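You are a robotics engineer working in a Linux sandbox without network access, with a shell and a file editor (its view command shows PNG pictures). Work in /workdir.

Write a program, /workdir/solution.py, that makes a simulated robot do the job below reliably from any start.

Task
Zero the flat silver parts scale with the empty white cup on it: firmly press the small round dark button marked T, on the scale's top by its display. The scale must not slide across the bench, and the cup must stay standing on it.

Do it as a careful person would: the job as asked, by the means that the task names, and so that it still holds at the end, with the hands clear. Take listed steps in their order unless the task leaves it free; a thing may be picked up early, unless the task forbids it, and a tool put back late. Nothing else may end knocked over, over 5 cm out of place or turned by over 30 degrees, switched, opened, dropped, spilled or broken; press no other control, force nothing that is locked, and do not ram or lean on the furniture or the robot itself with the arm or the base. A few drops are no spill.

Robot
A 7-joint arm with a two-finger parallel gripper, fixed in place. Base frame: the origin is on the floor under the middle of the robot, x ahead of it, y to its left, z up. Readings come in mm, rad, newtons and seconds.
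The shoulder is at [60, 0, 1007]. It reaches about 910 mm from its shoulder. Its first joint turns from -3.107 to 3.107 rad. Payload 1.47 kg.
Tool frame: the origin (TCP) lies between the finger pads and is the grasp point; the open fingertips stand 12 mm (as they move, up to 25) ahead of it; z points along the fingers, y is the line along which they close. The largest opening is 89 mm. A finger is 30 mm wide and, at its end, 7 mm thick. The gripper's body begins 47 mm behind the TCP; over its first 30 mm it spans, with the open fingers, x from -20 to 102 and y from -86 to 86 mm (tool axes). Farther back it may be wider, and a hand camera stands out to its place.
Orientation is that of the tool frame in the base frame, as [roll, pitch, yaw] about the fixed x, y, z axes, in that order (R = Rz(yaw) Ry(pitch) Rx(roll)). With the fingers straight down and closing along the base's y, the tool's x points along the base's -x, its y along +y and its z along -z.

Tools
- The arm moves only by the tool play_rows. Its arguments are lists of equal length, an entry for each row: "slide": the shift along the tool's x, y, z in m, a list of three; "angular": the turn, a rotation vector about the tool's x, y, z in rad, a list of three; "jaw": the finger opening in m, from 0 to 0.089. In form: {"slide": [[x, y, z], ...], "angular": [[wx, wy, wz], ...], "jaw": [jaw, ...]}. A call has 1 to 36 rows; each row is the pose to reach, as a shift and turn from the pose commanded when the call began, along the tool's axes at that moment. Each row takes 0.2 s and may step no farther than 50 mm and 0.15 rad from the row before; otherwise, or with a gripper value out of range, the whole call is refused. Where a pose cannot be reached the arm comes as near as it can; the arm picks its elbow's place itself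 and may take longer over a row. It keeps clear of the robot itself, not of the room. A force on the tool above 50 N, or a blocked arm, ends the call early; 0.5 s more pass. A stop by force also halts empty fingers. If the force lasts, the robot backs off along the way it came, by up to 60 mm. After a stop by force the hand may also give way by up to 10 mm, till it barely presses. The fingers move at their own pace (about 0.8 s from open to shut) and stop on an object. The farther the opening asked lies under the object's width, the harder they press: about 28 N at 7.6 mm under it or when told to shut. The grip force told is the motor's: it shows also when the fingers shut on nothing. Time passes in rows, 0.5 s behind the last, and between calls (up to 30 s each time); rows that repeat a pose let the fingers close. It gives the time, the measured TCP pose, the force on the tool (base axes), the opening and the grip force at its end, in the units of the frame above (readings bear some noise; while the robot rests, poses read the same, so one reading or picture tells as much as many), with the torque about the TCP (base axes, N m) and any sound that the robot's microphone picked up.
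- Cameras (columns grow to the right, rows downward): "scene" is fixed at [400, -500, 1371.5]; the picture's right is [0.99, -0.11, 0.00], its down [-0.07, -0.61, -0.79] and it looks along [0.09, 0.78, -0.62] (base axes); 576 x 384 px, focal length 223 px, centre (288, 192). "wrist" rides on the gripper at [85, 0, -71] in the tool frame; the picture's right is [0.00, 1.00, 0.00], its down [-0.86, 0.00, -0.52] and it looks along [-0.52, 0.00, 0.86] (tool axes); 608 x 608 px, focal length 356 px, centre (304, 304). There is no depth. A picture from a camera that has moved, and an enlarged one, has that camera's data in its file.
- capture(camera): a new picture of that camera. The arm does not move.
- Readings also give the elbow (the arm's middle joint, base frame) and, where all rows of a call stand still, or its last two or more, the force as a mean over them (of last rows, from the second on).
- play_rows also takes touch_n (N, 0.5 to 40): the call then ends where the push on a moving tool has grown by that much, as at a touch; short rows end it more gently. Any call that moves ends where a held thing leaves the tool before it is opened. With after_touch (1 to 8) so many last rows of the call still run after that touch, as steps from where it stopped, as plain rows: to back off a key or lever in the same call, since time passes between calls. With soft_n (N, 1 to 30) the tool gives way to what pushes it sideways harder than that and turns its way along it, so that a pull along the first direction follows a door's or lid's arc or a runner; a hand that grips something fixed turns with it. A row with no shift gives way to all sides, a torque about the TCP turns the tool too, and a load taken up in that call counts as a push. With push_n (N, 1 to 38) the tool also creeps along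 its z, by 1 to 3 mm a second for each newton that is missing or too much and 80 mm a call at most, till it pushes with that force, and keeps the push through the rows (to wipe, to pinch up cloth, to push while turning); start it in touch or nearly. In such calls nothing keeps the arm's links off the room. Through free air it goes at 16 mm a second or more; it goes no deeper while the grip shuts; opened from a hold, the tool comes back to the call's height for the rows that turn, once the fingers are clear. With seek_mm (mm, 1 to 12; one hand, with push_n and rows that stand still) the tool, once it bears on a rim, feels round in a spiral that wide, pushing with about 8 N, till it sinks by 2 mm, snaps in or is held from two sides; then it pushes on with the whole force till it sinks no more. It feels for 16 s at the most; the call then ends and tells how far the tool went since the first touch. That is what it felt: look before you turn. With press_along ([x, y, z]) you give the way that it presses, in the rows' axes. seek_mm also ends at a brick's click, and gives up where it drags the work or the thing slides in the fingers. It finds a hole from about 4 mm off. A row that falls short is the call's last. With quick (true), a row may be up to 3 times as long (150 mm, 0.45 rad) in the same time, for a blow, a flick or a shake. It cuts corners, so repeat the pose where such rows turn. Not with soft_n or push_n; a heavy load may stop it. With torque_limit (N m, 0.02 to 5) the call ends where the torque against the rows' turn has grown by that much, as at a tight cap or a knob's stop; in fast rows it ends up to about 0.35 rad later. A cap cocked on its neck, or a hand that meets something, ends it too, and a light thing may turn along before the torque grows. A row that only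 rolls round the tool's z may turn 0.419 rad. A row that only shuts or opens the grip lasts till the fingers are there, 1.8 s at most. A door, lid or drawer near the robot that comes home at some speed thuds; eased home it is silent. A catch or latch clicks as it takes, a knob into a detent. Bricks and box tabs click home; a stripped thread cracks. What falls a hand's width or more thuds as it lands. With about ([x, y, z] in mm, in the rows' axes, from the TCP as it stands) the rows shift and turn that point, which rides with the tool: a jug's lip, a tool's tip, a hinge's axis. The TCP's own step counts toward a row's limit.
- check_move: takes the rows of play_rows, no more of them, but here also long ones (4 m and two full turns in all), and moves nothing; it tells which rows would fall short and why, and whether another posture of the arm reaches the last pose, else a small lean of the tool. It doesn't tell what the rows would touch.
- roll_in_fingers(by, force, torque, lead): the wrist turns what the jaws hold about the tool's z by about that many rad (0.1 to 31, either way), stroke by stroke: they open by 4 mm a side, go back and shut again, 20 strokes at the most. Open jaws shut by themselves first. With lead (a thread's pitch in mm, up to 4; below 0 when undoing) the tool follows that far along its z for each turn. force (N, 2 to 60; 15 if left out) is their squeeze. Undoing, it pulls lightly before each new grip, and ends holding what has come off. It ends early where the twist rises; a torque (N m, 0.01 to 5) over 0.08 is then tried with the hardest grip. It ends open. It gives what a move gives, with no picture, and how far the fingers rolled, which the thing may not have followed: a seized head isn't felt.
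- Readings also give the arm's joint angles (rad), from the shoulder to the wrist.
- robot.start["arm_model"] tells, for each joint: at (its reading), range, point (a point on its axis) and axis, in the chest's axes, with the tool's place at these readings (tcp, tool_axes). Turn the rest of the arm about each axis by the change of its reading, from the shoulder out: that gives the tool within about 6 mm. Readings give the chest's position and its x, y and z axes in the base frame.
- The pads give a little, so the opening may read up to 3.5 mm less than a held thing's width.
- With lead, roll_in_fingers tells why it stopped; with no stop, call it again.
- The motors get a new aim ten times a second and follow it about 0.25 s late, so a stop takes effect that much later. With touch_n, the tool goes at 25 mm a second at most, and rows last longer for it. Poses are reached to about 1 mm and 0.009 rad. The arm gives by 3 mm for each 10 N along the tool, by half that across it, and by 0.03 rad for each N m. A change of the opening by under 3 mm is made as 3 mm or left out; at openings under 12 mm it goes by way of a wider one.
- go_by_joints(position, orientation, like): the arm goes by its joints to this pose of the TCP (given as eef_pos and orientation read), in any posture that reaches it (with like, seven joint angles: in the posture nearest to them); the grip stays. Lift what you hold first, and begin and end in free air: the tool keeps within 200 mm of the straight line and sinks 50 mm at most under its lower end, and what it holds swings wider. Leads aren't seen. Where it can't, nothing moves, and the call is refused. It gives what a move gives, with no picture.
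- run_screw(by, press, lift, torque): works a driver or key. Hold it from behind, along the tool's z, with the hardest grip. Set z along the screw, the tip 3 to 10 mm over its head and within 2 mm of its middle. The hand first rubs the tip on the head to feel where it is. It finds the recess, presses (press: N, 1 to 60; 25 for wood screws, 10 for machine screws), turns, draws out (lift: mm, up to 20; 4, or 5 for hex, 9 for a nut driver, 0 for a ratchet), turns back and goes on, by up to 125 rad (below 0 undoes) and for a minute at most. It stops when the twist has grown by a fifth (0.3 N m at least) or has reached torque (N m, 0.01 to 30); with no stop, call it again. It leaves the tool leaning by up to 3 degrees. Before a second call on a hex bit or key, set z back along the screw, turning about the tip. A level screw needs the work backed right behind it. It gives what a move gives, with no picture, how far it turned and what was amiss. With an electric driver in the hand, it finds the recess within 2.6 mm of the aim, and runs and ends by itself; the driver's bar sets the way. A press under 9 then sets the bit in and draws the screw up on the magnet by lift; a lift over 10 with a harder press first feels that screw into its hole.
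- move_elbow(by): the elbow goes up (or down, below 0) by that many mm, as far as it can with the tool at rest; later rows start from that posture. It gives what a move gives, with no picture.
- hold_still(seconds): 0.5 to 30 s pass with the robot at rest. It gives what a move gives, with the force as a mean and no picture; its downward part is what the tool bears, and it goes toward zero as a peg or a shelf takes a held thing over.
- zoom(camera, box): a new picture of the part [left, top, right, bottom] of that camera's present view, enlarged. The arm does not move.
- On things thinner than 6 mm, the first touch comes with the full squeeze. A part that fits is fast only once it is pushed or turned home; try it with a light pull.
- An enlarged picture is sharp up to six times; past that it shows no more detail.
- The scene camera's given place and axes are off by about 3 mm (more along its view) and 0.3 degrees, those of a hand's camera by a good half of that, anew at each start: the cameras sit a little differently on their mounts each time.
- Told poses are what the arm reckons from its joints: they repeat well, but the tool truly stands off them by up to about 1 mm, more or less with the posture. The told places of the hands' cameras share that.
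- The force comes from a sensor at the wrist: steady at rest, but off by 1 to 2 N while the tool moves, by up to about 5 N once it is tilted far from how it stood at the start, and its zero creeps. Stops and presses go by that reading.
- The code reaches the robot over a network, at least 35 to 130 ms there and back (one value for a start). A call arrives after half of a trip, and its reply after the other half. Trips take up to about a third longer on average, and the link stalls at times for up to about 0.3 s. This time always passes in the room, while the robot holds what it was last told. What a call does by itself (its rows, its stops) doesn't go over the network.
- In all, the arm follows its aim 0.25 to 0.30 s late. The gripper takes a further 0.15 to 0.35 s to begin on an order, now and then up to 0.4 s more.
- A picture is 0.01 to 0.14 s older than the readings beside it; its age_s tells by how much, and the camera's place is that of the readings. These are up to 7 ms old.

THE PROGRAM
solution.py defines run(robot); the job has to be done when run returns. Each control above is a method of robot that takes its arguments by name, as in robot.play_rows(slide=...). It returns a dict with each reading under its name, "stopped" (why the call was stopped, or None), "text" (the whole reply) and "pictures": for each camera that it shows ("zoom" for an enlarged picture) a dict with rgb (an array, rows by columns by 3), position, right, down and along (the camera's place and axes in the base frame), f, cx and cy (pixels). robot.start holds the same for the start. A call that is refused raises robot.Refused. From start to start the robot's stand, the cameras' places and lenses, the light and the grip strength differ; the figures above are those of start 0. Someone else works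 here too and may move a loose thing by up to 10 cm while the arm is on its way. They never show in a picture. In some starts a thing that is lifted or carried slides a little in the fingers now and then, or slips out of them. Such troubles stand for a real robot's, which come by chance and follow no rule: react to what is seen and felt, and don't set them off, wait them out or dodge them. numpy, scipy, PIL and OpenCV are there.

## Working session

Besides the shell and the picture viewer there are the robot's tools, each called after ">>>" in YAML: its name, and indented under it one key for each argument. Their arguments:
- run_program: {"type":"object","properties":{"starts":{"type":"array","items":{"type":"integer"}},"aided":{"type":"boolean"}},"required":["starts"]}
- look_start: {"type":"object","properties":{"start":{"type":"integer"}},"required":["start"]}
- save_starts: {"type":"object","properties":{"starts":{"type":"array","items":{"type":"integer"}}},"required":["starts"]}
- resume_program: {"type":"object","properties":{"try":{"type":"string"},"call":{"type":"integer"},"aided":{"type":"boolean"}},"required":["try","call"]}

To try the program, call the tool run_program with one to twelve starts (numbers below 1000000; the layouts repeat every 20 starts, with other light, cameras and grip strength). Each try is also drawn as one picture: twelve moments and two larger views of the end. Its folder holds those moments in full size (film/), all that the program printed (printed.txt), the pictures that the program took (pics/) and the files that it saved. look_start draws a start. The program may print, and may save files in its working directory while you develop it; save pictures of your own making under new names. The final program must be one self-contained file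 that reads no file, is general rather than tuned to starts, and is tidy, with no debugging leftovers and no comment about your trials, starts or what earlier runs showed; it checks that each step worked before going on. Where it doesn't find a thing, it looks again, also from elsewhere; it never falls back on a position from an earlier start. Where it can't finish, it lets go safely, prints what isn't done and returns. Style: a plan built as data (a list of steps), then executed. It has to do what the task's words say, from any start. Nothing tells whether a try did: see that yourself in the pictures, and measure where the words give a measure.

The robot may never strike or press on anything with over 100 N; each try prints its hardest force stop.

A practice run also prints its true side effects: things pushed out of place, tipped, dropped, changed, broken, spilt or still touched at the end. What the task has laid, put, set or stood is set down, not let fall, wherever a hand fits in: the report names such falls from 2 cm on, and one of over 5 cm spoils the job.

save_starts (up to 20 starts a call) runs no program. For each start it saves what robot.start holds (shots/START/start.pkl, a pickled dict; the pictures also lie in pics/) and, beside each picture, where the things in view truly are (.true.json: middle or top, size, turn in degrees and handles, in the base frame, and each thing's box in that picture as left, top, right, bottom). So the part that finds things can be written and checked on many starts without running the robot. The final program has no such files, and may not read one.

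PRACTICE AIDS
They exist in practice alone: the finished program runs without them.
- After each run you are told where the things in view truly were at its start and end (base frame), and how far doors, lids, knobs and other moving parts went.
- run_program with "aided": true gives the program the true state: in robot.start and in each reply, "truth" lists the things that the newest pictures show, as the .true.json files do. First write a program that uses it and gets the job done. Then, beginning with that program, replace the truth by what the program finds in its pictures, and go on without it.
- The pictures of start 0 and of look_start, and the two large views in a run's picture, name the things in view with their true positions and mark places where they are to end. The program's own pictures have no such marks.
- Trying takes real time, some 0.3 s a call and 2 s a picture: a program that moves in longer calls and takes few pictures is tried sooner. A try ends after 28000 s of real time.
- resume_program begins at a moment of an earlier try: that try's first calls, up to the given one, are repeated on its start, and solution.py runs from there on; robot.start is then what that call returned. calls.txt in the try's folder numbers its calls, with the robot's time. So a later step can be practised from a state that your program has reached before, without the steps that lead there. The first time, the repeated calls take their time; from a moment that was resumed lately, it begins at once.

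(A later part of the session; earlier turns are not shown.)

View /workdir/runs/002_start12/pics/000_wrist.png

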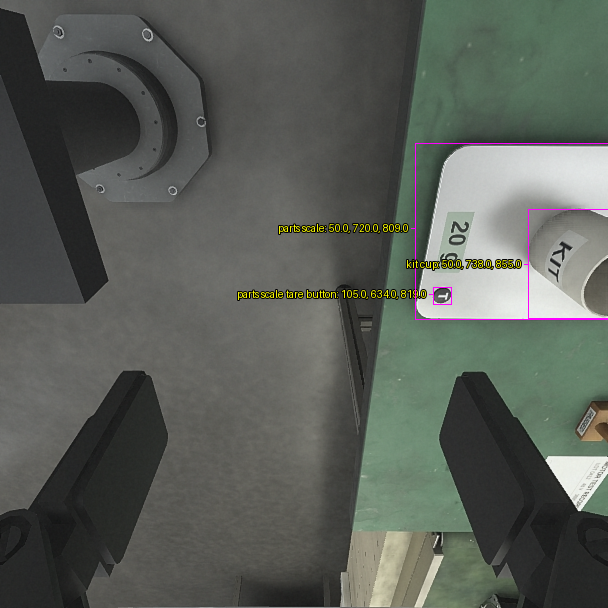

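```bash
cd /workdir; python3 -c "
import pickle,json,numpy as np
for i in range(20):
    s=pickle.load(open(f'shots/{i}/start.pkl','rb'))
    print(i,s['eef_pos'],s['joint angles'],s['elbow'], np.round(s['pictures']['wrist']['position']-np.array(s['eef_pos']),1), s['pictures']['wrist']['along'])
"; cat shots/12/pics/000_wrist.true.json
```

```text
0 [40.6, 417.4, 1050.5] [1.59, -0.208, 0.023, 2.021, 0.005, 1.33, -1.532] [58.9, -9.3, 1304.9] [-84.4  -0.4  70.3] [ 5.175e-01  6.000e-04 -8.557e-01]
1 [-154.7, 323.4, 1061.4] [2.145, -0.309, 0.01, 2.084, 0.003, 1.367, -0.988] [81.0, -32.9, 1301.9] [-85.5  -0.5  70.4] [ 0.5165 -0.001  -0.8564]
2 [275.3, 384.7, 1058.7] [1.042, -0.131, 0.017, 1.922, 0.002, 1.353, -2.082] [66.0, 12.0, 1304.0] [-84.4   0.2  70.2] [ 5.172e-01 -4.000e-04 -8.559e-01]
3 [381.1, 320.1, 1067.7] [0.771, -0.086, 0.01, 1.847, 0.002, 1.384, -2.36] [78.9, 19.0, 1303.0] [-85.3  -0.5  70.4] [ 0.5148 -0.0028 -0.8573]
4 [198.2, 451.2, 1102.0] [1.272, -0.016, 0.002, 1.672, 0.0, 1.484, -1.868] [74.2, 46.1, 1301.0] [-84.8   0.4  70.2] [ 0.5183  0.0011 -0.8552]
5 [216.7, 386.1, 1062.5] [1.183, -0.213, 0.002, 1.993, 0.0, 1.361, -1.957] [55.8, -9.9, 1303.9] [-85.1  -0.3  70.6] [ 5.165e-01  3.000e-04 -8.563e-01]
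6 [247.3, 267.7, 1004.6] [0.949, -0.515, 0.01, 2.412, 0.005, 1.244, -2.185] [1.8, -79.9, 1288.0] [-85.2  -0.3  70.4] [ 0.5178  0.0017 -0.8555]
7 [193.3, 359.7, 1052.3] [1.234, -0.325, -0.016, 2.124, -0.005, 1.342, -1.92] [46.0, -41.1, 1301.1] [-85.2  -0.4  70.7] [ 5.169e-01 -6.000e-04 -8.561e-01]
8 [418.3, 331.7, 1044.7] [0.716, 0.03, 0.033, 1.782, 0.0, 1.33, -2.393] [105.1, 41.0, 1297.9] [-84.9   0.4  70.5] [ 5.169e-01  8.000e-04 -8.560e-01]
9 [416.3, 296.0, 1096.4] [0.682, -0.047, 0.01, 1.724, 0.0, 1.464, -2.449] [90.2, 24.9, 1302.0] [-85.3  -0.2  70.3] [ 0.5173 -0.0011 -0.8558]
10 [-292.0, 447.3, 1061.7] [1.518, 0.501, 1.016, 1.333, -0.421, 1.531, -0.651] [24.0, 167.0, 1251.1] [-84.7  -0.8  70.3] [ 0.5162  0.0011 -0.8564]
11 [162.8, 317.3, 1029.6] [1.208, -0.494, 0.04, 2.325, 0.021, 1.314, -1.904] [25.1, -86.0, 1289.9] [-84.8   0.6  70.6] [ 0.5144 -0.0022 -0.8576]
12 [11.8, 494.9, 1062.9] [1.663, 0.063, 0.005, 1.693, 0.0, 1.388, -1.473] [52.8, 70.0, 1296.1] [-85.2   0.6  70.2] [ 0.5167 -0.0012 -0.8562]
13 [-39.9, 366.0, 1046.0] [1.833, -0.339, 0.003, 2.155, 0.002, 1.325, -1.306] [72.0, -46.0, 1301.1] [-85.5  -0.3  70.2] [ 5.156e-01  6.000e-04 -8.568e-01]
14 [163.2, 394.2, 1079.7] [1.295, -0.243, 0.016, 1.972, 0.007, 1.41, -1.831] [53.8, -18.0, 1303.9] [-85.    0.3  70.8] [ 0.5157  0.0021 -0.8567]
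15 [117.2, 339.0, 1084.8] [1.405, -0.456, -0.002, 2.14, 0.0, 1.456, -1.737] [47.0, -81.0, 1293.1] [-84.8   0.3  70.1] [ 5.171e-01  2.000e-04 -8.560e-01]
16 [280.6, 452.9, 1031.9] [1.094, 0.086, 0.024, 1.752, -0.002, 1.304, -2.023] [94.1, 69.0, 1294.0] [-85.6   0.2  70.3] [ 5.160e-01  7.000e-04 -8.566e-01]
17 [266.2, 268.7, 1009.1] [0.913, -0.473, 0.002, 2.37, 0.002, 1.244, -2.225] [7.0, -68.8, 1291.9] [-85.    0.4  70.1] [ 0.5177  0.0017 -0.8555]
18 [211.3, 330.5, 1094.3] [1.152, -0.384, -0.007, 2.056, -0.003, 1.47, -1.997] [34.8, -56.0, 1297.8] [-85.6   0.   70.1] [ 0.5183  0.0009 -0.8552]
19 [281.3, 452.4, 1033.0] [1.094, 0.084, 0.023, 1.752, -0.002, 1.307, -2.023] [94.0, 69.0, 1295.0] [-85.3   0.5  70.2] [ 0.5169  0.001  -0.8561]
{"time_s": 0.0, "things": [{"name": "parts scale tare button", "centre": [105.0, 634.0, 819.0], "handles": [[105.0, 634.0, 821.0]], "moves": "slides", "axis": [0.0, 0.0, -1.0], "now": -0.0, "shut_open": [0.0, 2.0], "box": [433, 287, 451, 304]}, {"name": "parts scale", "centre": [50.0, 720.0, 809.0], "size": [170.0, 220.0, 18.0], "yaw": 0.0, "tilt": 0, "foot_top_z": [800.0, 818.0], "box": [415, 143, 608, 319]}, {"name": "kit cup", "centre": [50.0, 738.0, 855.0], "size": [66.0, 66.0, 75.0], "yaw": 0.0, "tilt": 0, "foot_top_z": [818.0, 893.0], "box": [528, 209, 608, 318]}]}
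```

```bash
cd /workdir; cat > solution.py <<'EOF'
import numpy as np
from scipy.spatial.transform import Rotation as Rot

def down(yaw, tilt=0.0):
    return Rot.from_euler('z', yaw) * Rot.from_euler('y', -tilt) * Rot.from_euler('x', np.pi)

class A:
    def __init__(s, robot):
        s.r = robot; s.last = robot.start; s.jaw = 0.089
    def move(s, p, R=None, step=40, **kw):
        p0 = np.array(s.last['eef_pos']); R0 = Rot.from_euler('xyz', s.last['orientation'])
        R = R0 if R is None else R
        d = R0.inv().apply(np.array(p) - p0); w = (R0.inv() * R).as_rotvec()
        n = int(max(1, np.ceil(np.linalg.norm(d) / step), np.ceil(np.linalg.norm(w) / 0.12)))
        f = [(i + 1) / n for i in range(n)] + ([] if kw else [1, 1])
        s.last = s.r.play_rows(slide=[(d * k / 1000).tolist() for k in f], angular=[(w * k).tolist() for k in f], jaw=[s.jaw] * len(f), **kw)
        print('move', np.round(p, 1), kw, list(s.last['pictures']), '\n', s.last['text'])
        return s.last

def run(robot):
    a = A(robot)
    print(robot.start.get('truth'))
    T = {t['name']: t for t in robot.start['truth']}
    sc = np.array(T['parts scale']['centre'])
    b = sc + [55, -86, 12]
    a.move([sc[0], 500, 1080], down(np.pi))
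    a.move([sc[0], 560, 1080], down(np.pi/2, 0.5))
    a.move([sc[0], 620, 1080], down(np.pi/2, 0.2))
    a.move([b[0], b[1], 1000], down(np.pi/2, 0.0))
    a.jaw = 0.0
    a.move([b[0], b[1], 960], down(0, 0.0))
    a.move([b[0], b[1], b[2] + 25 + 45], down(0, 0.0))
    a.move([b[0], b[1], b[2] + 25 + 10], down(0, 0.0))
    a.move([b[0], b[1], b[2] + 25 - 15], down(0, 0.0), step=2, touch_n=2)
    print(a.last.get('truth'))
    for F in (4, 8, 12, 16):
        a.last = robot.play_rows(slide=[[0,0,0]]*8, angular=[[0,0,0]]*8, jaw=[0]*8, push_n=F)
        print(F, a.last['text'], a.last.get('truth'))
    a.move([b[0], b[1], b[2] + 25 + 45], down(0, 0.0))
    print(a.last.get('truth'))
    a.move([b[0], b[1], 1000], down(0, 0.0))
EOF
```

```text
(no output)
```

>>> run_program:
  starts: [0]
  aided: true

```text
start 0: the program crashed; ended at 14 s after 8 calls; force stops 0; side effects: none; picture: runs/003_start0/film.png
truly, at the start (base frame, mm): parts scale middle [100.0, 820.0, 809.0], turned 0.0 degrees
truly, at the end (base frame, mm): parts scale tare button middle [155.0, 734.0, 819.0], slid to -0.0 (shut 0.0, open 2.0); parts scale middle [100.0, 820.0, 809.0], turned 0.0 degrees; kit cup middle [100.0, 838.0, 855.0], turned 0.0 degrees; rubber stamp middle [350.0, 980.0, 837.0], turned 0.0 degrees; nut cup middle [65.0, 1110.0, 837.0], turned 0.0 degrees
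truly, parts that move: parts scale tare button slides from 0 (shut) to 2 (open) mm: -0 at the start, -0 to -0 on the way, -0 at the end
0.8
joint angles: [1.463, 0.979, -0.005, 0.407, 0.01, 1.676, 0.005]
elbow: [90.1, 270.8, 1127.0]
out of reach, approached as far as the arm can: row 2 (row 2: the arm is stretched; short by 7.0 mm and 0.105 rad)
joints allow a turn about the tool's z of: [3.142, -3.142]
chest position: [-0.1, -0.0, 1007.0]
chest axes: [[1.0, 0.0, 0.0], [0.0, 1.0, 0.0], [0.0, 0.0, 1.0]]
move [155. 734. 891.] {} [] 
 t: 12.2
eef_pos: [138.1, 695.8, 994.6]
orientation: [-3.126, -0.068, 1.115]
ft_force: [0.1, 0.1, 0.3]
ft_torque: [-0.02, 0.02, 0.0]
grip_width: 0.0
gripper_force: 20.3
joint angles: [1.47, 1.038, -0.031, 0.389, 0.019, 1.644, 0.339]
elbow: [90.1, 278.2, 1110.0]
out of reach, approached as far as the arm can: row 4 (row 4: the arm is stretched; short by 11.0 mm and 0.105 rad)
joints allow a turn about the tool's z of: [2.793, -3.491]
chest position: [-0.1, -0.0, 1007.0]
chest axes: [[1.0, 0.0, 0.0], [0.0, 1.0, 0.0], [0.0, 0.0, 1.0]]
move [155. 734. 856.] {} [] 
 t: 13.4
eef_pos: [141.8, 701.8, 966.8]
orientation: [-3.121, -0.058, 0.899]
ft_force: [0.2, 0.0, 0.1]
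ft_torque: [0.0, 0.04, 0.01]
grip_width: 0.0
gripper_force: 20.4
joint angles: [1.468, 1.117, -0.054, 0.326, 0.037, 1.639, 0.55]
elbow: [91.9, 285.0, 1087.8]
out of reach, approached as far as the arm can: row 3 (row 3: the arm is stretched; short by 15.0 mm and 0.105 rad)
joints allow a turn about the tool's z of: [2.443, -3.665]
chest position: [-0.1, -0.0, 1007.0]
chest axes: [[1.0, 0.0, 0.0], [0.0, 1.0, 0.0], [0.0, 0.0, 1.0]]
Traceback (most recent call last):
  File "solution.py", line 34, in run
    a.move([b[0], b[1], b[2] + 25 - 15], down(0, 0.0), step=2, touch_n=2)
    ~~~~~~^^^^^^^^^^^^^^^^^^^^^^^^^^^^^^^^^^^^^^^^^^^^^^^^^^^^^^^^^^^^^^^
  File "solution.py", line 16, in move
    s.last = s.r.play_rows(slide=[(d * k / 1000).tolist() for k in f], angular=[(w * k).tolist() for k in f], jaw=[s.jaw] * len(f), **kw)
             ~~~~~~~~~~~~~^^^^^^^^^^^^^^^^^^^^^^^^^^^^^^^^^^^^^^^^^^^^^^^^^^^^^^^^^^^^^^^^^^^^^^^^^^^^^^^^^^^^^^^^^^^^^^^^^^^^^^^^^^^^^^^
Refused: slide must be a list of 1 to 36 entries
```

```bash
cd /workdir; cat runs/003_start0/printed.txt | head -80; ls runs/003_start0/*; cat runs/003_start0/calls.txt
```

```text
[{'name': 'parts scale', 'centre': [100.0, 820.0, 809.0], 'size': [170.0, 220.0, 18.0], 'yaw': 0.0, 'tilt': 0, 'foot_top_z': [800.0, 818.0]}]
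move [ 100.  500. 1080.] {} [] 
 t: 1.6
eef_pos: [100.7, 500.1, 1079.6]
orientation: [-3.14, 0.0, -3.138]
ft_force: [0.0, 0.0, 0.1]
mean force: [0.21, 0.29, 0.26]
ft_torque: [0.0, 0.0, 0.0]
grip_width: 88.9
gripper_force: 0.1
joint angles: [1.515, 0.082, -0.026, 1.621, 0.003, 1.44, -1.656]
elbow: [65.8, 76.0, 1295.0]
joints allow a turn about the tool's z of: [4.712, -1.396]
chest position: [-0.1, -0.0, 1007.0]
chest axes: [[1.0, 0.0, 0.0], [0.0, 1.0, 0.0], [0.0, 0.0, 1.0]]
move [ 100.  560. 1080.] {} [] 
 t: 5.6
eef_pos: [99.6, 559.8, 1080.5]
orientation: [3.138, -0.501, 1.571]
ft_force: [0.9, 0.5, 1.9]
mean force: [0.95, 0.66, 2.04]
ft_torque: [-0.19, 0.12, 0.04]
grip_width: 88.9
gripper_force: 0.0
joint angles: [1.436, -0.084, 0.051, 2.0, 0.061, 0.728, -0.115]
elbow: [61.0, 28.0, 1302.8]
joints allow a turn about the tool's z of: [3.142, -2.967]
chest position: [-0.1, -0.0, 1007.0]
chest axes: [[1.0, 0.0, 0.0], [0.0, 1.0, 0.0], [0.0, 0.0, 1.0]]
move [ 100.  620. 1080.] {} [] 
 t: 7.3
eef_pos: [100.0, 620.0, 1080.1]
orientation: [-3.14, -0.201, 1.569]
ft_force: [0.4, 0.3, 0.8]
mean force: [0.62, 0.28, 0.9]
ft_torque: [-0.06, 0.07, -0.01]
grip_width: 88.9
gripper_force: 0.0
joint angles: [1.51, 0.346, -0.01, 1.328, 0.019, 1.267, -0.073]
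elbow: [70.2, 148.1, 1265.1]
joints allow a turn about the tool's z of: [3.316, -3.142]
chest position: [-0.1, -0.0, 1007.0]
chest axes: [[1.0, 0.0, 0.0], [0.0, 1.0, 0.0], [0.0, 0.0, 1.0]]
move [ 155.  734. 1000.] {} [] 
 t: 8.7
eef_pos: [132.4, 685.7, 1032.8]
orientation: [-3.136, -0.089, 1.569]
ft_force: [0.2, 0.1, 0.6]
ft_torque: [-0.01, 0.03, -0.01]
grip_width: 88.9
gripper_force: 0.1
joint angles: [1.461, 1.0, -0.002, 0.349, 0.016, 1.705, -0.106]
elbow: [90.0, 273.1, 1121.1]
out of reach, approached as far as the arm can: row 3 (row 3: the arm is stretched; short by 26.0 mm and 0.035 rad)
joints allow a turn about the tool's z of: [3.142, -2.967]
chest position: [-0.1, -0.0, 1007.0]
chest axes: [[1.0, 0.0, 0.0], [0.0, 1.0, 0.0], [0.0, 0.0, 1.0]]
move [155. 734. 960.] {} [] 
 t: 10.8
eef_pos: [133.6, 686.7, 1026.0]
orientation: [-3.137, -0.08, 1.455]
ft_force: [0.1, 0.0, 0.4]
ft_torque: [0.0, 0.01, -0.01]
grip_width: 0.0
gripper_force: 20.8
joint angles: [1.463, 0.979, -0.005, 0.407, 0.01, 1.676, 0.005]
elbow: [90.1, 270.8, 1127.0]
out of reach, approached as far as the arm can: row 2 (row 2: the arm is stretched; short by 7.0 mm and 0.105 rad)
joints allow a turn about the tool's z of: [3.142, -3.142]
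chest position: [-0.1, -0.0, 1007.0]
chest axes: [[1.0, 0.0, 0.0], [0.0, 1.0, 0.0], [0.0, 0.0, 1.0]]
move [155. 734. 891.] {} [] 
 t: 12.2
eef_pos: [138.1, 695.8, 994.6]
orientation: [-3.126, -0.068, 1.115]
ft_force: [0.1, 0.1, 0.3]
ft_torque: [-0.02, 0.02, 0.0]
grip_width: 0.0
gripper_force: 20.3
joint angles: [1.47, 1.038, -0.031, 0.389, 0.019, 1.644, 0.339]
runs/003_start0/calls.txt
runs/003_start0/film.png
runs/003_start0/printed.txt
runs/003_start0/solution.py

runs/003_start0/film:
00_0s.png
01_0s.png
02_6s.png
03_6s.png
04_6s.png
05_6s.png
06_11s.png
07_11s.png
08_11s.png
09_11s.png
10_14s.png
11_14s.png

runs/003_start0/pics:
000_scene.json
000_scene.png
000_wrist.json
000_wrist.png
1 1.6 s play_rows
2 5.6 s play_rows
3 7.3 s play_rows
4 8.7 s play_rows
5 10.8 s play_rows
6 12.2 s play_rows
7 13.4 s play_rows
```

View /workdir/runs/003_start0/film.png

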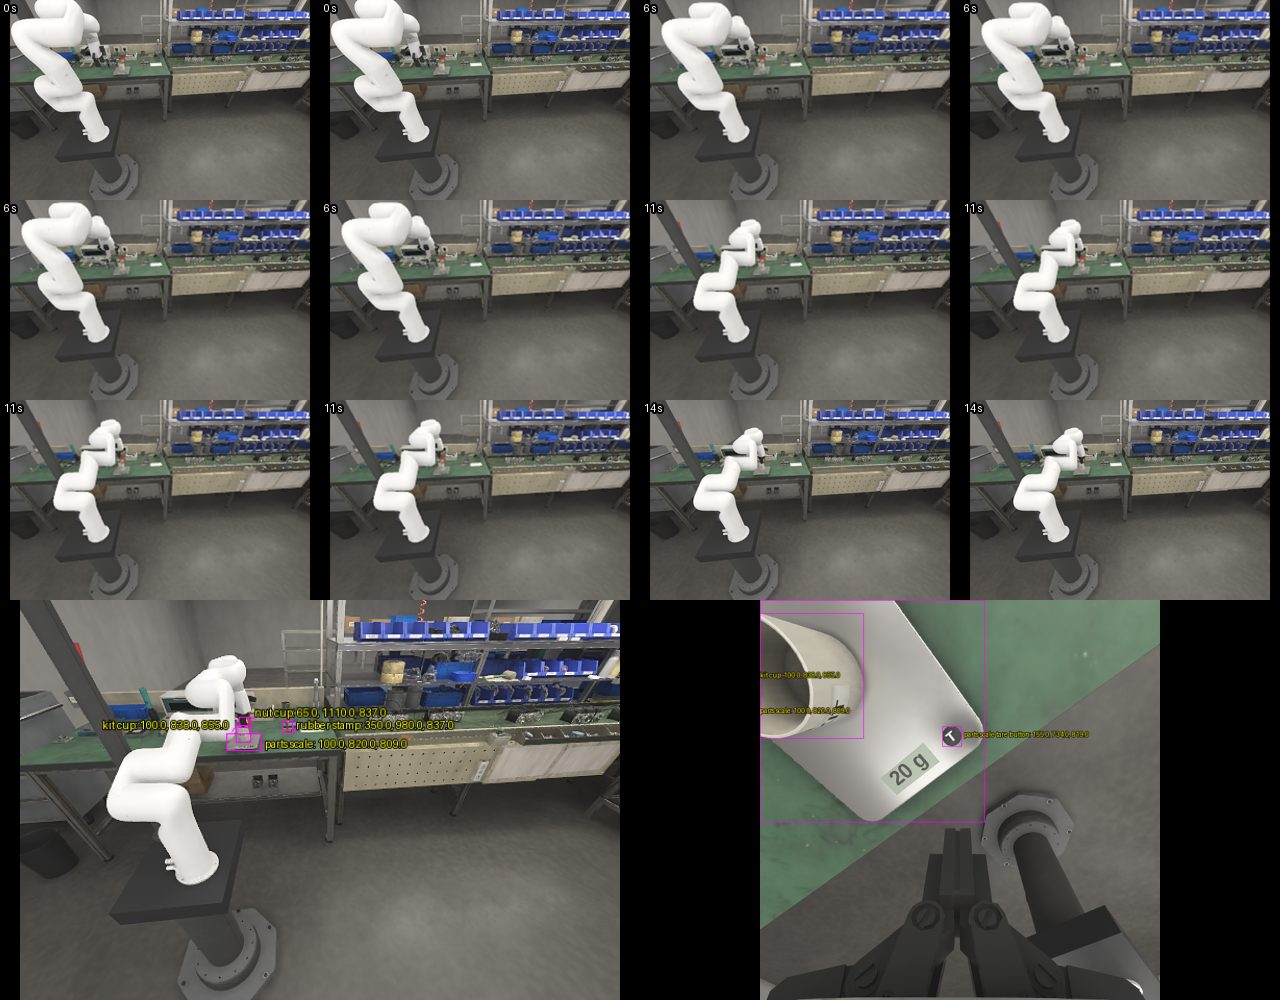

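```bash
cd /workdir; cat > solution.py <<'EOF'
import numpy as np
from scipy.spatial.transform import Rotation as Rot

def down(yaw, tilt=0.0):
    return Rot.from_euler('z', yaw) * Rot.from_euler('y', -tilt) * Rot.from_euler('x', np.pi)

class A:
    def __init__(s, robot):
        s.r = robot; s.last = robot.start; s.jaw = 0.0
    def rows(s, p, R, step, hold):
        p0 = np.array(s.last['eef_pos']); R0 = Rot.from_euler('xyz', s.last['orientation'])
        R = R0 if R is None else R
        d = R0.inv().apply(np.array(p) - p0); w = (R0.inv() * R).as_rotvec()
        n = int(max(1, np.ceil(np.linalg.norm(d) / step), np.ceil(np.linalg.norm(w) / 0.12)))
        f = [(i + 1) / n for i in range(n)] + [1] * hold
        return dict(slide=[(d * k / 1000).tolist() for k in f], angular=[(w * k).tolist() for k in f], jaw=[s.jaw] * len(f))
    def move(s, p, R=None, step=40, **kw):
        s.last = s.r.play_rows(**s.rows(p, R, step, 0 if kw else 2), **kw)
        l = s.last
        print('move', np.round(p, 1), kw, l['t'], l['eef_pos'], l['orientation'], l['ft_force'], l['stopped'])
        return s.last

def btn(r):
    return [(t['centre'], t['now']) for t in r.get('truth', []) if 'button' in t['name']]

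def run(robot):
    a = A(robot)
    T = {t['name']: t for t in robot.start['truth']}
    sc = np.array(T['parts scale']['centre'])
    b = sc + [55, -86, 12]
    Y = np.pi / 2
    a.move([sc[0], 520, 1080], down(Y, 0.8)); print(robot.capture(camera='wrist')['text'])
    for p, R in (([155, 734, 900], down(Y, 0.0)), ([155, 734, 900], down(Y, 0.4))):
        r = robot.check_move(**a.rows(p, R, 1000, 0)); print({k: v for k, v in r.items()})
    a.move([sc[0], 600, 1000], down(Y, 0.55)); robot.capture(camera='wrist')
    # fingertip geometry against the bare bench
    for t in (0.0, 0.1, 0.2, 0.35, 0.5, 0.7):
        a.move([230, 630, 900], down(Y, t))
        a.move([230, 630, 840], down(Y, t))
        r = a.move([230, 630, 812], down(Y, t), step=1, touch_n=2)
        print(r['text'])
        r = robot.hold_still(seconds=0.5); print('   tilt', t, r['eef_pos'], r['orientation'], r.get('mean force'))
        a.last = r
        a.move([230, 630, 860], None)
    a.move([230, 630, 950], None)
    R = down(Y, 0.3)
    tip = R.apply([-12, 0, 25])
    a.move(b - tip + [0, 0, 100], R); robot.capture(camera='wrist')
    a.move(b - tip + [0, 0, 40], R); robot.capture(camera='wrist')
    a.move(b - tip + [0, 0, 10], R)
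    r = a.move(b - tip + [0, 0, -10], R, step=1, touch_n=1.5); print(r['text'])
    print(btn(robot.capture(camera='wrist')))
    for i in range(7):
        d = R.inv().apply([0, 0, -0.001]).tolist()
        a.last = robot.play_rows(slide=[d] * 4, angular=[[0, 0, 0]] * 4, jaw=[0] * 4)
        print(i, a.last['text'], btn(robot.capture(camera='wrist')))
        if abs(a.last['ft_force'][2]) > 18: break
    a.move(b - tip + [0, 0, 40], R); print(btn(robot.capture(camera='wrist')))
    a.move(b - tip + [0, 0, 100], R); robot.capture(camera='wrist')
EOF
```

```text
(no output)
```

>>> run_program:
  starts: [12]
  aided: true

```text
start 12: the program ran to its end; ended at 87 s after 62 calls; force stops 0; side effects: none; picture: runs/004_start12/film.png
truly, at the start (base frame, mm): parts scale tare button middle [105.0, 634.0, 819.0], slid to -0.0 (shut 0.0, open 2.0); parts scale middle [50.0, 720.0, 809.0], turned 0.0 degrees; kit cup middle [50.0, 738.0, 855.0], turned 0.0 degrees
truly, at the end (base frame, mm): parts scale tare button middle [105.0, 634.0, 819.0], slid to -0.0 (shut 0.0, open 2.0); parts scale middle [50.0, 720.0, 809.0], turned 0.0 degrees; kit cup middle [50.0, 738.0, 855.0], turned 0.0 degrees; large ball bearing middle [20.0, 890.0, 807.0], turned 0.0 degrees; rubber stamp middle [300.0, 880.0, 837.0], turned 0.0 degrees; small test motor middle [-85.0, 907.0, 839.0], turned 0.0 degrees; nut cup middle [15.0, 1010.0, 837.0], turned 0.0 degrees; large test motor middle [-185.0, 905.0, 844.0], turned 0.0 degrees; ink pad middle [320.0, 1010.0, 808.0], turned 0.0 degrees
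truly, parts that move: parts scale tare button slides from 0 (shut) to 2 (open) mm: -0 at the start, -0 to 2 on the way, -0 at the end; motor shaft turns from 0 (shut) to 360 (open) degrees: 0 at the start, 0 to 0 on the way, 0 at the end
1
joint angles: [1.171, 0.553, 0.363, 1.789, -0.309, 0.55, 0.124]
elbow: [119.0, 186.9, 1230.9]
joints allow a turn about the tool's z of: [3.491, -3.665]
chest position: [0.1, 0.0, 1006.9]
chest axes: [[1.0, 0.0, 0.0], [0.0, 1.0, 0.0001], [0.0, -0.0001, 1.0]] [([105.0, 634.0, 817.0], 2.0)]
3 t: 78.4
eef_pos: [105.2, 638.5, 845.9]
orientation: [3.135, -0.299, 1.573]
ft_force: [0.0, -1.6, 5.3]
mean force: [0.14, -1.65, 5.22]
ft_torque: [-0.08, 0.02, 0.02]
grip_width: 0.0
gripper_force: 22.0
joint angles: [1.171, 0.553, 0.363, 1.789, -0.309, 0.55, 0.124]
elbow: [119.0, 186.9, 1230.9]
joints allow a turn about the tool's z of: [3.491, -3.665]
chest position: [0.1, 0.0, 1006.9]
chest axes: [[1.0, 0.0, 0.0], [0.0, 1.0, 0.0002], [0.0, -0.0002, 1.0]] [([105.0, 634.0, 817.0], 2.0)]
4 t: 80.0
eef_pos: [105.2, 638.5, 845.8]
orientation: [3.135, -0.299, 1.573]
ft_force: [0.1, -2.5, 6.7]
mean force: [0.13, -2.46, 6.64]
ft_torque: [-0.11, 0.03, 0.02]
grip_width: 0.0
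gripper_force: 22.2
joint angles: [1.171, 0.553, 0.363, 1.789, -0.309, 0.55, 0.124]
elbow: [119.0, 186.9, 1230.9]
joints allow a turn about the tool's z of: [3.491, -3.665]
chest position: [0.1, -0.1, 1006.9]
chest axes: [[1.0, 0.0, 0.0], [0.0, 1.0, 0.0002], [0.0, -0.0002, 1.0]] [([105.0, 634.0, 817.0], 2.0)]
5 t: 81.8
eef_pos: [105.2, 638.6, 845.8]
orientation: [3.135, -0.299, 1.573]
ft_force: [0.1, -3.4, 8.1]
mean force: [0.16, -3.31, 8.1]
ft_torque: [-0.13, 0.03, 0.02]
grip_width: 0.0
gripper_force: 22.6
joint angles: [1.171, 0.553, 0.363, 1.789, -0.309, 0.55, 0.124]
elbow: [118.9, 187.9, 1230.1]
joints allow a turn about the tool's z of: [3.491, -3.665]
chest position: [0.1, -0.1, 1006.9]
chest axes: [[1.0, 0.0, 0.0], [0.0, 1.0, 0.0003], [0.0, -0.0003, 1.0]] [([105.0, 634.0, 817.0], 2.0)]
6 t: 83.4
eef_pos: [105.2, 638.6, 845.7]
orientation: [3.135, -0.299, 1.573]
ft_force: [0.2, -4.2, 9.4]
mean force: [0.13, -4.15, 9.48]
ft_torque: [-0.15, 0.06, 0.04]
grip_width: 0.0
gripper_force: 21.8
joint angles: [1.171, 0.553, 0.363, 1.789, -0.309, 0.55, 0.126]
elbow: [118.9, 187.9, 1230.1]
joints allow a turn about the tool's z of: [3.491, -3.665]
chest position: [0.1, -0.2, 1006.9]
chest axes: [[1.0, 0.0, 0.0], [0.0, 1.0, 0.0003], [0.0, -0.0003, 1.0]] [([105.0, 634.0, 817.0], 2.0)]
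move [105.  638.1 888.4] {} 85.0 [105.2, 637.8, 882.3] [-3.137, -0.299, 1.569] [0.0, 0.0, -0.1] None
[([105.0, 634.0, 819.0], -0.0)]
move [105.  638.1 948.4] {} 86.6 [104.6, 638.0, 948.6] [-3.138, -0.302, 1.569] [0.1, -0.1, 0.0] None
```

```bash
cd /workdir; grep -v -E "^(chest|elbow|joints allow|grip_w|gripper_f|joint ang)" runs/004_start12/printed.txt | cut -c1-700 | head -130; grep "^chest axes" runs/004_start12/printed.txt | cut -c60-; ls runs/004_start12/pics/*.png
```

```text
move [  50.  520. 1080.] {} 4.0 [49.5, 520.2, 1080.2] [-3.138, -0.801, 1.569] [0.1, -0.2, 0.3] None
taken
{'stopped': None, 'text': 'would fall short: row 7 (row 7: the arm is stretched; short by 23.0 mm and 0.052 rad; no clear posture reaches the last pose from here; it does with the tool turned by [0.524, 0.0, 0.0] rad about the base axes)', 'would fall short': 'row 7 (row 7: the arm is stretched; short by 23.0 mm and 0.052 rad; no clear posture reaches the last pose from here; it does with the tool turned by [0.524, 0.0, 0.0] rad about the base axes)', 'truth': [{'name': 'parts scale tare button', 'centre': [105.0, 634.0, 819.0], 'handles': [[105.0, 634.0, 821.0]], 'moves': 'slides', 'axis': [0.0, 0.0, -1.0], 'now': -0.0, 'shut_open': [0.0, 2.0]}, {'name': 'parts scale', 'centre': [50.0, 720.
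{'stopped': None, 'text': 'every row is in reach', 'every row is in reach': '', 'truth': [{'name': 'parts scale tare button', 'centre': [105.0, 634.0, 819.0], 'handles': [[105.0, 634.0, 821.0]], 'moves': 'slides', 'axis': [0.0, 0.0, -1.0], 'now': -0.0, 'shut_open': [0.0, 2.0]}, {'name': 'parts scale', 'centre': [50.0, 720.0, 809.0], 'size': [170.0, 220.0, 18.0], 'yaw': 0.0, 'tilt': 0, 'foot_top_z': [800.0, 818.0]}, {'name': 'kit cup', 'centre': [50.0, 738.0, 855.0], 'size': [66.0, 66.0, 75.0], 'yaw': 0.0, 'tilt': 0, 'foot_top_z': [818.0, 893.0]}], 'pictures': {}}
move [  50.  600. 1000.] {} 6.2 [51.1, 599.6, 999.6] [3.133, -0.548, 1.576] [-0.1, -0.3, 0.0] None
move [230 630 900] {} 8.6 [229.1, 630.6, 899.2] [-3.134, -0.004, 1.571] [0.1, -0.1, 0.4] None
move [230 630 840] {} 10.0 [230.2, 629.1, 840.4] [-3.141, 0.002, 1.571] [-0.1, -0.3, 0.3] None
move [230 630 812] {'touch_n': 2} 14.4 [230.4, 629.9, 824.2] [-3.141, 0.002, 1.571] [-0.3, -0.4, 0.7] stopped in row 18: the force on the tool changed by as much as was asked; the commanded pose now lies on the row's line, as far along as the tool got
t: 14.4
eef_pos: [230.4, 629.9, 824.2]
orientation: [-3.141, 0.002, 1.571]
ft_force: [-0.3, -0.4, 0.7]
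ft_torque: [0.02, -0.03, 0.01]
stopped in row 18: the force on the tool changed by as much as was asked; the commanded pose now lies on the row's line, as far along as the tool got
   tilt 0.0 [230.5, 630.0, 824.2] [-3.141, 0.002, 1.571] [-0.17, -0.29, 0.54]
move [230 630 860] {} 16.8 [229.9, 630.1, 860.7] [-3.141, 0.0, 1.571] [-0.3, -0.2, 0.2] None
move [230 630 900] {} 18.0 [229.3, 629.6, 898.8] [3.138, -0.098, 1.571] [-0.2, -0.1, -0.1] None
move [230 630 840] {} 19.5 [230.3, 629.6, 840.2] [3.138, -0.098, 1.571] [0.0, -0.3, 0.2] None
move [230 630 812] {'touch_n': 2} 23.7 [229.9, 630.1, 825.4] [-3.138, -0.102, 1.569] [0.1, -0.6, 0.7] stopped in row 18: the force on the tool changed by as much as was asked; the commanded pose now lies on the row's line, as far along as the tool got
t: 23.7
eef_pos: [229.9, 630.1, 825.4]
orientation: [-3.138, -0.102, 1.569]
ft_force: [0.1, -0.6, 0.7]
ft_torque: [0.03, 0.03, 0.01]
stopped in row 18: the force on the tool changed by as much as was asked; the commanded pose now lies on the row's line, as far along as the tool got
   tilt 0.1 [229.9, 630.2, 825.4] [-3.138, -0.103, 1.571] [-0.03, -0.33, 0.42]
move [230 630 860] {} 26.1 [229.8, 630.0, 860.3] [-3.138, -0.103, 1.571] [0.0, 0.0, -0.3] None
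move [230 630 900] {} 27.4 [230.4, 630.9, 900.6] [3.14, -0.197, 1.571] [0.0, -0.1, 0.1] None
move [230 630 840] {} 28.9 [229.9, 629.8, 838.8] [3.139, -0.195, 1.571] [-0.1, 0.0, 0.1] None
move [230 630 812] {'touch_n': 2} 32.6 [230.1, 630.0, 826.8] [-3.14, -0.206, 1.571] [0.0, -0.3, 0.6] stopped in row 15: the force on the tool changed by as much as was asked; the commanded pose now lies on the row's line, as far along as the tool got
t: 32.6
eef_pos: [230.1, 630.0, 826.8]
orientation: [-3.14, -0.206, 1.571]
ft_force: [0.0, -0.3, 0.6]
ft_torque: [-0.02, 0.01, 0.01]
stopped in row 15: the force on the tool changed by as much as was asked; the commanded pose now lies on the row's line, as far along as the tool got
   tilt 0.2 [230.1, 630.1, 826.8] [-3.14, -0.208, 1.571] [0.03, -0.07, 0.31]
move [230 630 860] {} 35.0 [230.1, 630.0, 860.0] [-3.14, -0.208, 1.571] [0.1, -0.1, -0.1] None
move [230 630 900] {} 36.5 [229.6, 630.3, 900.3] [-3.136, -0.346, 1.569] [0.0, 0.0, -0.2] None
move [230 630 840] {} 38.0 [230.2, 629.7, 839.8] [3.135, -0.349, 1.574] [0.1, 0.0, 0.0] None
move [230 630 812] {'touch_n': 2} 41.5 [230.3, 629.6, 828.0] [3.135, -0.349, 1.574] [0.0, -0.3, 0.5] stopped in row 14: the force on the tool changed by as much as was asked; the commanded pose now lies on the row's line, as far along as the tool got
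t: 41.5
eef_pos: [230.3, 629.6, 828.0]
orientation: [3.135, -0.349, 1.574]
ft_force: [0.0, -0.3, 0.5]
ft_torque: [0.02, 0.02, 0.02]
stopped in row 14: the force on the tool changed by as much as was asked; the commanded pose now lies on the row's line, as far along as the tool got
   tilt 0.35 [230.3, 629.7, 828.0] [3.135, -0.349, 1.574] [-0.01, -0.31, 0.24]
move [230 630 860] {} 43.9 [229.5, 630.6, 859.7] [3.135, -0.349, 1.574] [0.1, 0.0, -0.1] None
move [230 630 900] {} 45.4 [230.8, 629.8, 900.2] [-3.138, -0.501, 1.564] [0.2, -0.2, 0.0] None
move [230 630 840] {} 46.8 [229.5, 630.0, 839.6] [-3.138, -0.497, 1.572] [0.2, -0.4, 0.0] None
move [230 630 812] {'touch_n': 2} 50.3 [229.8, 630.1, 828.3] [-3.138, -0.497, 1.572] [0.1, -0.3, 0.4] stopped in row 14: the force on the tool changed by as much as was asked; the commanded pose now lies on the row's line, as far along as the tool got
t: 50.3
eef_pos: [229.8, 630.1, 828.3]
orientation: [-3.138, -0.497, 1.572]
ft_force: [0.1, -0.3, 0.4]
ft_torque: [0.01, 0.03, 0.03]
stopped in row 14: the force on the tool changed by as much as was asked; the commanded pose now lies on the row's line, as far along as the tool got
   tilt 0.5 [229.8, 630.2, 828.3] [-3.138, -0.497, 1.572] [0.11, -0.2, 0.23]
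move [230 630 860] {} 52.7 [230.0, 629.5, 859.8] [-3.142, -0.503, 1.574] [0.1, -0.3, -0.2] None
move [230 630 900] {} 54.2 [230.3, 630.1, 900.1] [-3.142, -0.696, 1.567] [0.0, -0.3, 0.0] None
move [230 630 840] {} 55.7 [229.1, 630.1, 840.2] [3.138, -0.7, 1.571] [0.1, 0.1, 0.0] None
move [230 630 812] {'touch_n': 2} 59.3 [230.1, 631.1, 828.1] [-3.14, -0.702, 1.573] [0.0, 0.0, 0.4] stopped in row 15: the force on the tool changed by as much as was asked; the commanded pose now lies on the row's line, as far along as the tool got
t: 59.3
eef_pos: [230.1, 631.1, 828.1]
orientation: [-3.14, -0.702, 1.573]
ft_force: [0.0, 0.0, 0.4]
ft_torque: [0.04, 0.0, 0.02]
stopped in row 15: the force on the tool changed by as much as was asked; the commanded pose now lies on the row's line, as far along as the tool got
   tilt 0.7 [230.1, 631.1, 828.1] [-3.14, -0.702, 1.573] [0.06, -0.01, 0.27]
move [230 630 860] {} 61.7 [229.8, 629.1, 859.9] [-3.14, -0.702, 1.573] [0.0, -0.2, -0.1] None
move [230 630 950] {} 63.4 [229.9, 629.6, 949.9] [-3.14, -0.702, 1.573] [0.1, -0.1, 0.1] None
move [105.  638.1 948.4] {} 65.2 [105.3, 638.0, 948.4] [-3.14, -0.302, 1.571] [0.2, 0.1, 0.0] None
move [105.  638.1 888.4] {} 66.9 [104.8, 638.7, 888.9] [-3.14, -0.302, 1.571] [0.0, -0.1, 0.2] None
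move [105.  638.1 858.4] {} 68.3 [105.3, 637.2, 858.2] [3.137, -0.297, 1.572] [-0.1, 0.1, 0.0] None
move [105.  638.1 838.4] {'touch_n': 1.5} 71.7 [105.3, 638.4, 847.2] [3.137, -0.298, 1.573] [0.1, 0.2, 1.4] stopped in row 14: the force on the tool changed by as much as was asked; the commanded pose now lies on the row's line, as far along as the tool got
t: 71.7
eef_pos: [105.3, 638.4, 847.2]
orientation: [3.137, -0.298, 1.573]
ft_force: [0.1, 0.2, 1.4]
ft_torque: [0.0, 0.01, 0.02]
heard: click
stopped in row 14: the force on the tool changed by as much as was asked; the commanded pose now lies on the row's line, as far along as the tool got
[([105.0, 634.0, 819.0], 0.5)]
0 t: 73.4
eef_pos: [105.3, 638.4, 846.8]
orientation: [3.137, -0.298, 1.573]
ft_force: [0.1, 0.2, 2.0]
mean force: [0.09, -0.02, 1.81]
ft_torque: [-0.02, 0.01, 0.02]
1 t: 75.0
eef_pos: [105.2, 638.5, 846.0]
orientation: [3.135, -0.299, 1.573]
ft_force: [0.1, -0.2, 2.7]
mean force: [0.19, -0.19, 2.64]
ft_torque: [-0.01, 0.02, 0.03]
2 t: 76.8
eef_pos: [105.2, 638.5, 845.9]
orientation: [3.135, -0.299, 1.573]
ft_force: [0.1, -0.9, 3.8]
mean force: [0.17, -0.84, 3.78]
ft_torque: [-0.03, 0.03, 0.02]
3 t: 78.4
eef_pos: [105.2, 638.5, 845.9]
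orientation: [3.135, -0.299, 1.573]
ft_force: [0.0, -1.6, 5.3]
mean force: [0.14, -1.65, 5.22]
ft_torque: [-0.08, 0.02, 0.02]
4 t: 80.0
eef_pos: [105.2, 638.5, 845.8]
orientation: [3.135, -0.299, 1.573]
ft_force: [0.1, -2.5, 6.7]
mean force: [0.13, -2.46, 6.64]
ft_torque: [-0.11, 0.03, 0.02]
5 t: 81.8
eef_pos: [105.2, 638.6, 845.8]
orientation: [3.135, -0.299, 1.573]
ft_force: [0.1, -3.4, 8.1]
mean force: [0.16, -3.31, 8.1]
ft_torque: [-0.13, 0.03, 0.02]
6 t: 83.4
eef_pos: [105.2, 638.6, 845.7]
orientation: [3.135, -0.299, 1.573]
ft_force: [0.2, -4.2, 9.4]
mean force: [0.13, -4.15, 9.48]
ft_torque: [-0.15, 0.06, 0.04]
move [105.  638.1 888.4] {} 85.0 [105.2, 637.8, 882.3] [-3.137, -0.299, 1.569] [0.0, 0.0, -0.1] None
[([105.0, 634.0, 819.0], -0.0)]
move [105.  638.1 948.4] {} 86.6 [104.6, 638.0, 948.6] [-3.138, -0.302, 1.569] [0.1, -0.1, 0.0] None
.0]]
.0]]
.0]]
.0]]
.0]]
.0]]
.0]]
.0]] [([105.0, 634.0, 818.0], 1.2)]
0001, 1.0]] [([105.0, 634.0, 817.0], 2.0)]
0001, 1.0]] [([105.0, 634.0, 817.0], 2.0)]
0002, 1.0]] [([105.0, 634.0, 817.0], 2.0)]
0002, 1.0]] [([105.0, 634.0, 817.0], 2.0)]
0003, 1.0]] [([105.0, 634.0, 817.0], 2.0)]
0003, 1.0]] [([105.0, 634.0, 817.0], 2.0)]
runs/004_start12/pics/000_scene.png
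runs/004_start12/pics/000_wrist.png
runs/004_start12/pics/002_wrist.png
runs/004_start12/pics/007_wrist.png
runs/004_start12/pics/049_wrist.png
runs/004_start12/pics/052_wrist.png
runs/004_start12/pics/055_wrist.png
runs/004_start12/pics/058_wrist.png
runs/004_start12/pics/060_wrist.png
runs/004_start12/pics/062_wrist.png
runs/004_start12/pics/065_wrist.png
runs/004_start12/pics/067_wrist.png
runs/004_start12/pics/069_wrist.png
runs/004_start12/pics/071_wrist.png
runs/004_start12/pics/074_wrist.png
runs/004_start12/pics/076_wrist.png
```

```bash
cd /workdir; cat > my/mont.py <<'EOF'
import sys
from PIL import Image, ImageDraw
out, size, cols = sys.argv[1], int(sys.argv[2]), int(sys.argv[3]); fs = sys.argv[4:]
W = Image.new('RGB', (size*cols, size*((len(fs)+cols-1)//cols)))
for i, f in enumerate(fs):
    im = Image.open(f).convert('RGB'); im.thumbnail((size, size)); ImageDraw.Draw(im).text((3, 3), f[-34:], fill=(255, 255, 0))
    W.paste(im, (size*(i % cols), size*(i//cols)))
W.save(out)
EOF
P=$(ls runs/004_start12/pics/*wrist.png); set -- $P; python3 my/mont.py my/m.png 608 3 $2 $3 $4 $5 $6 ${13} ${14} ${15}
```

```text
(no output)
```

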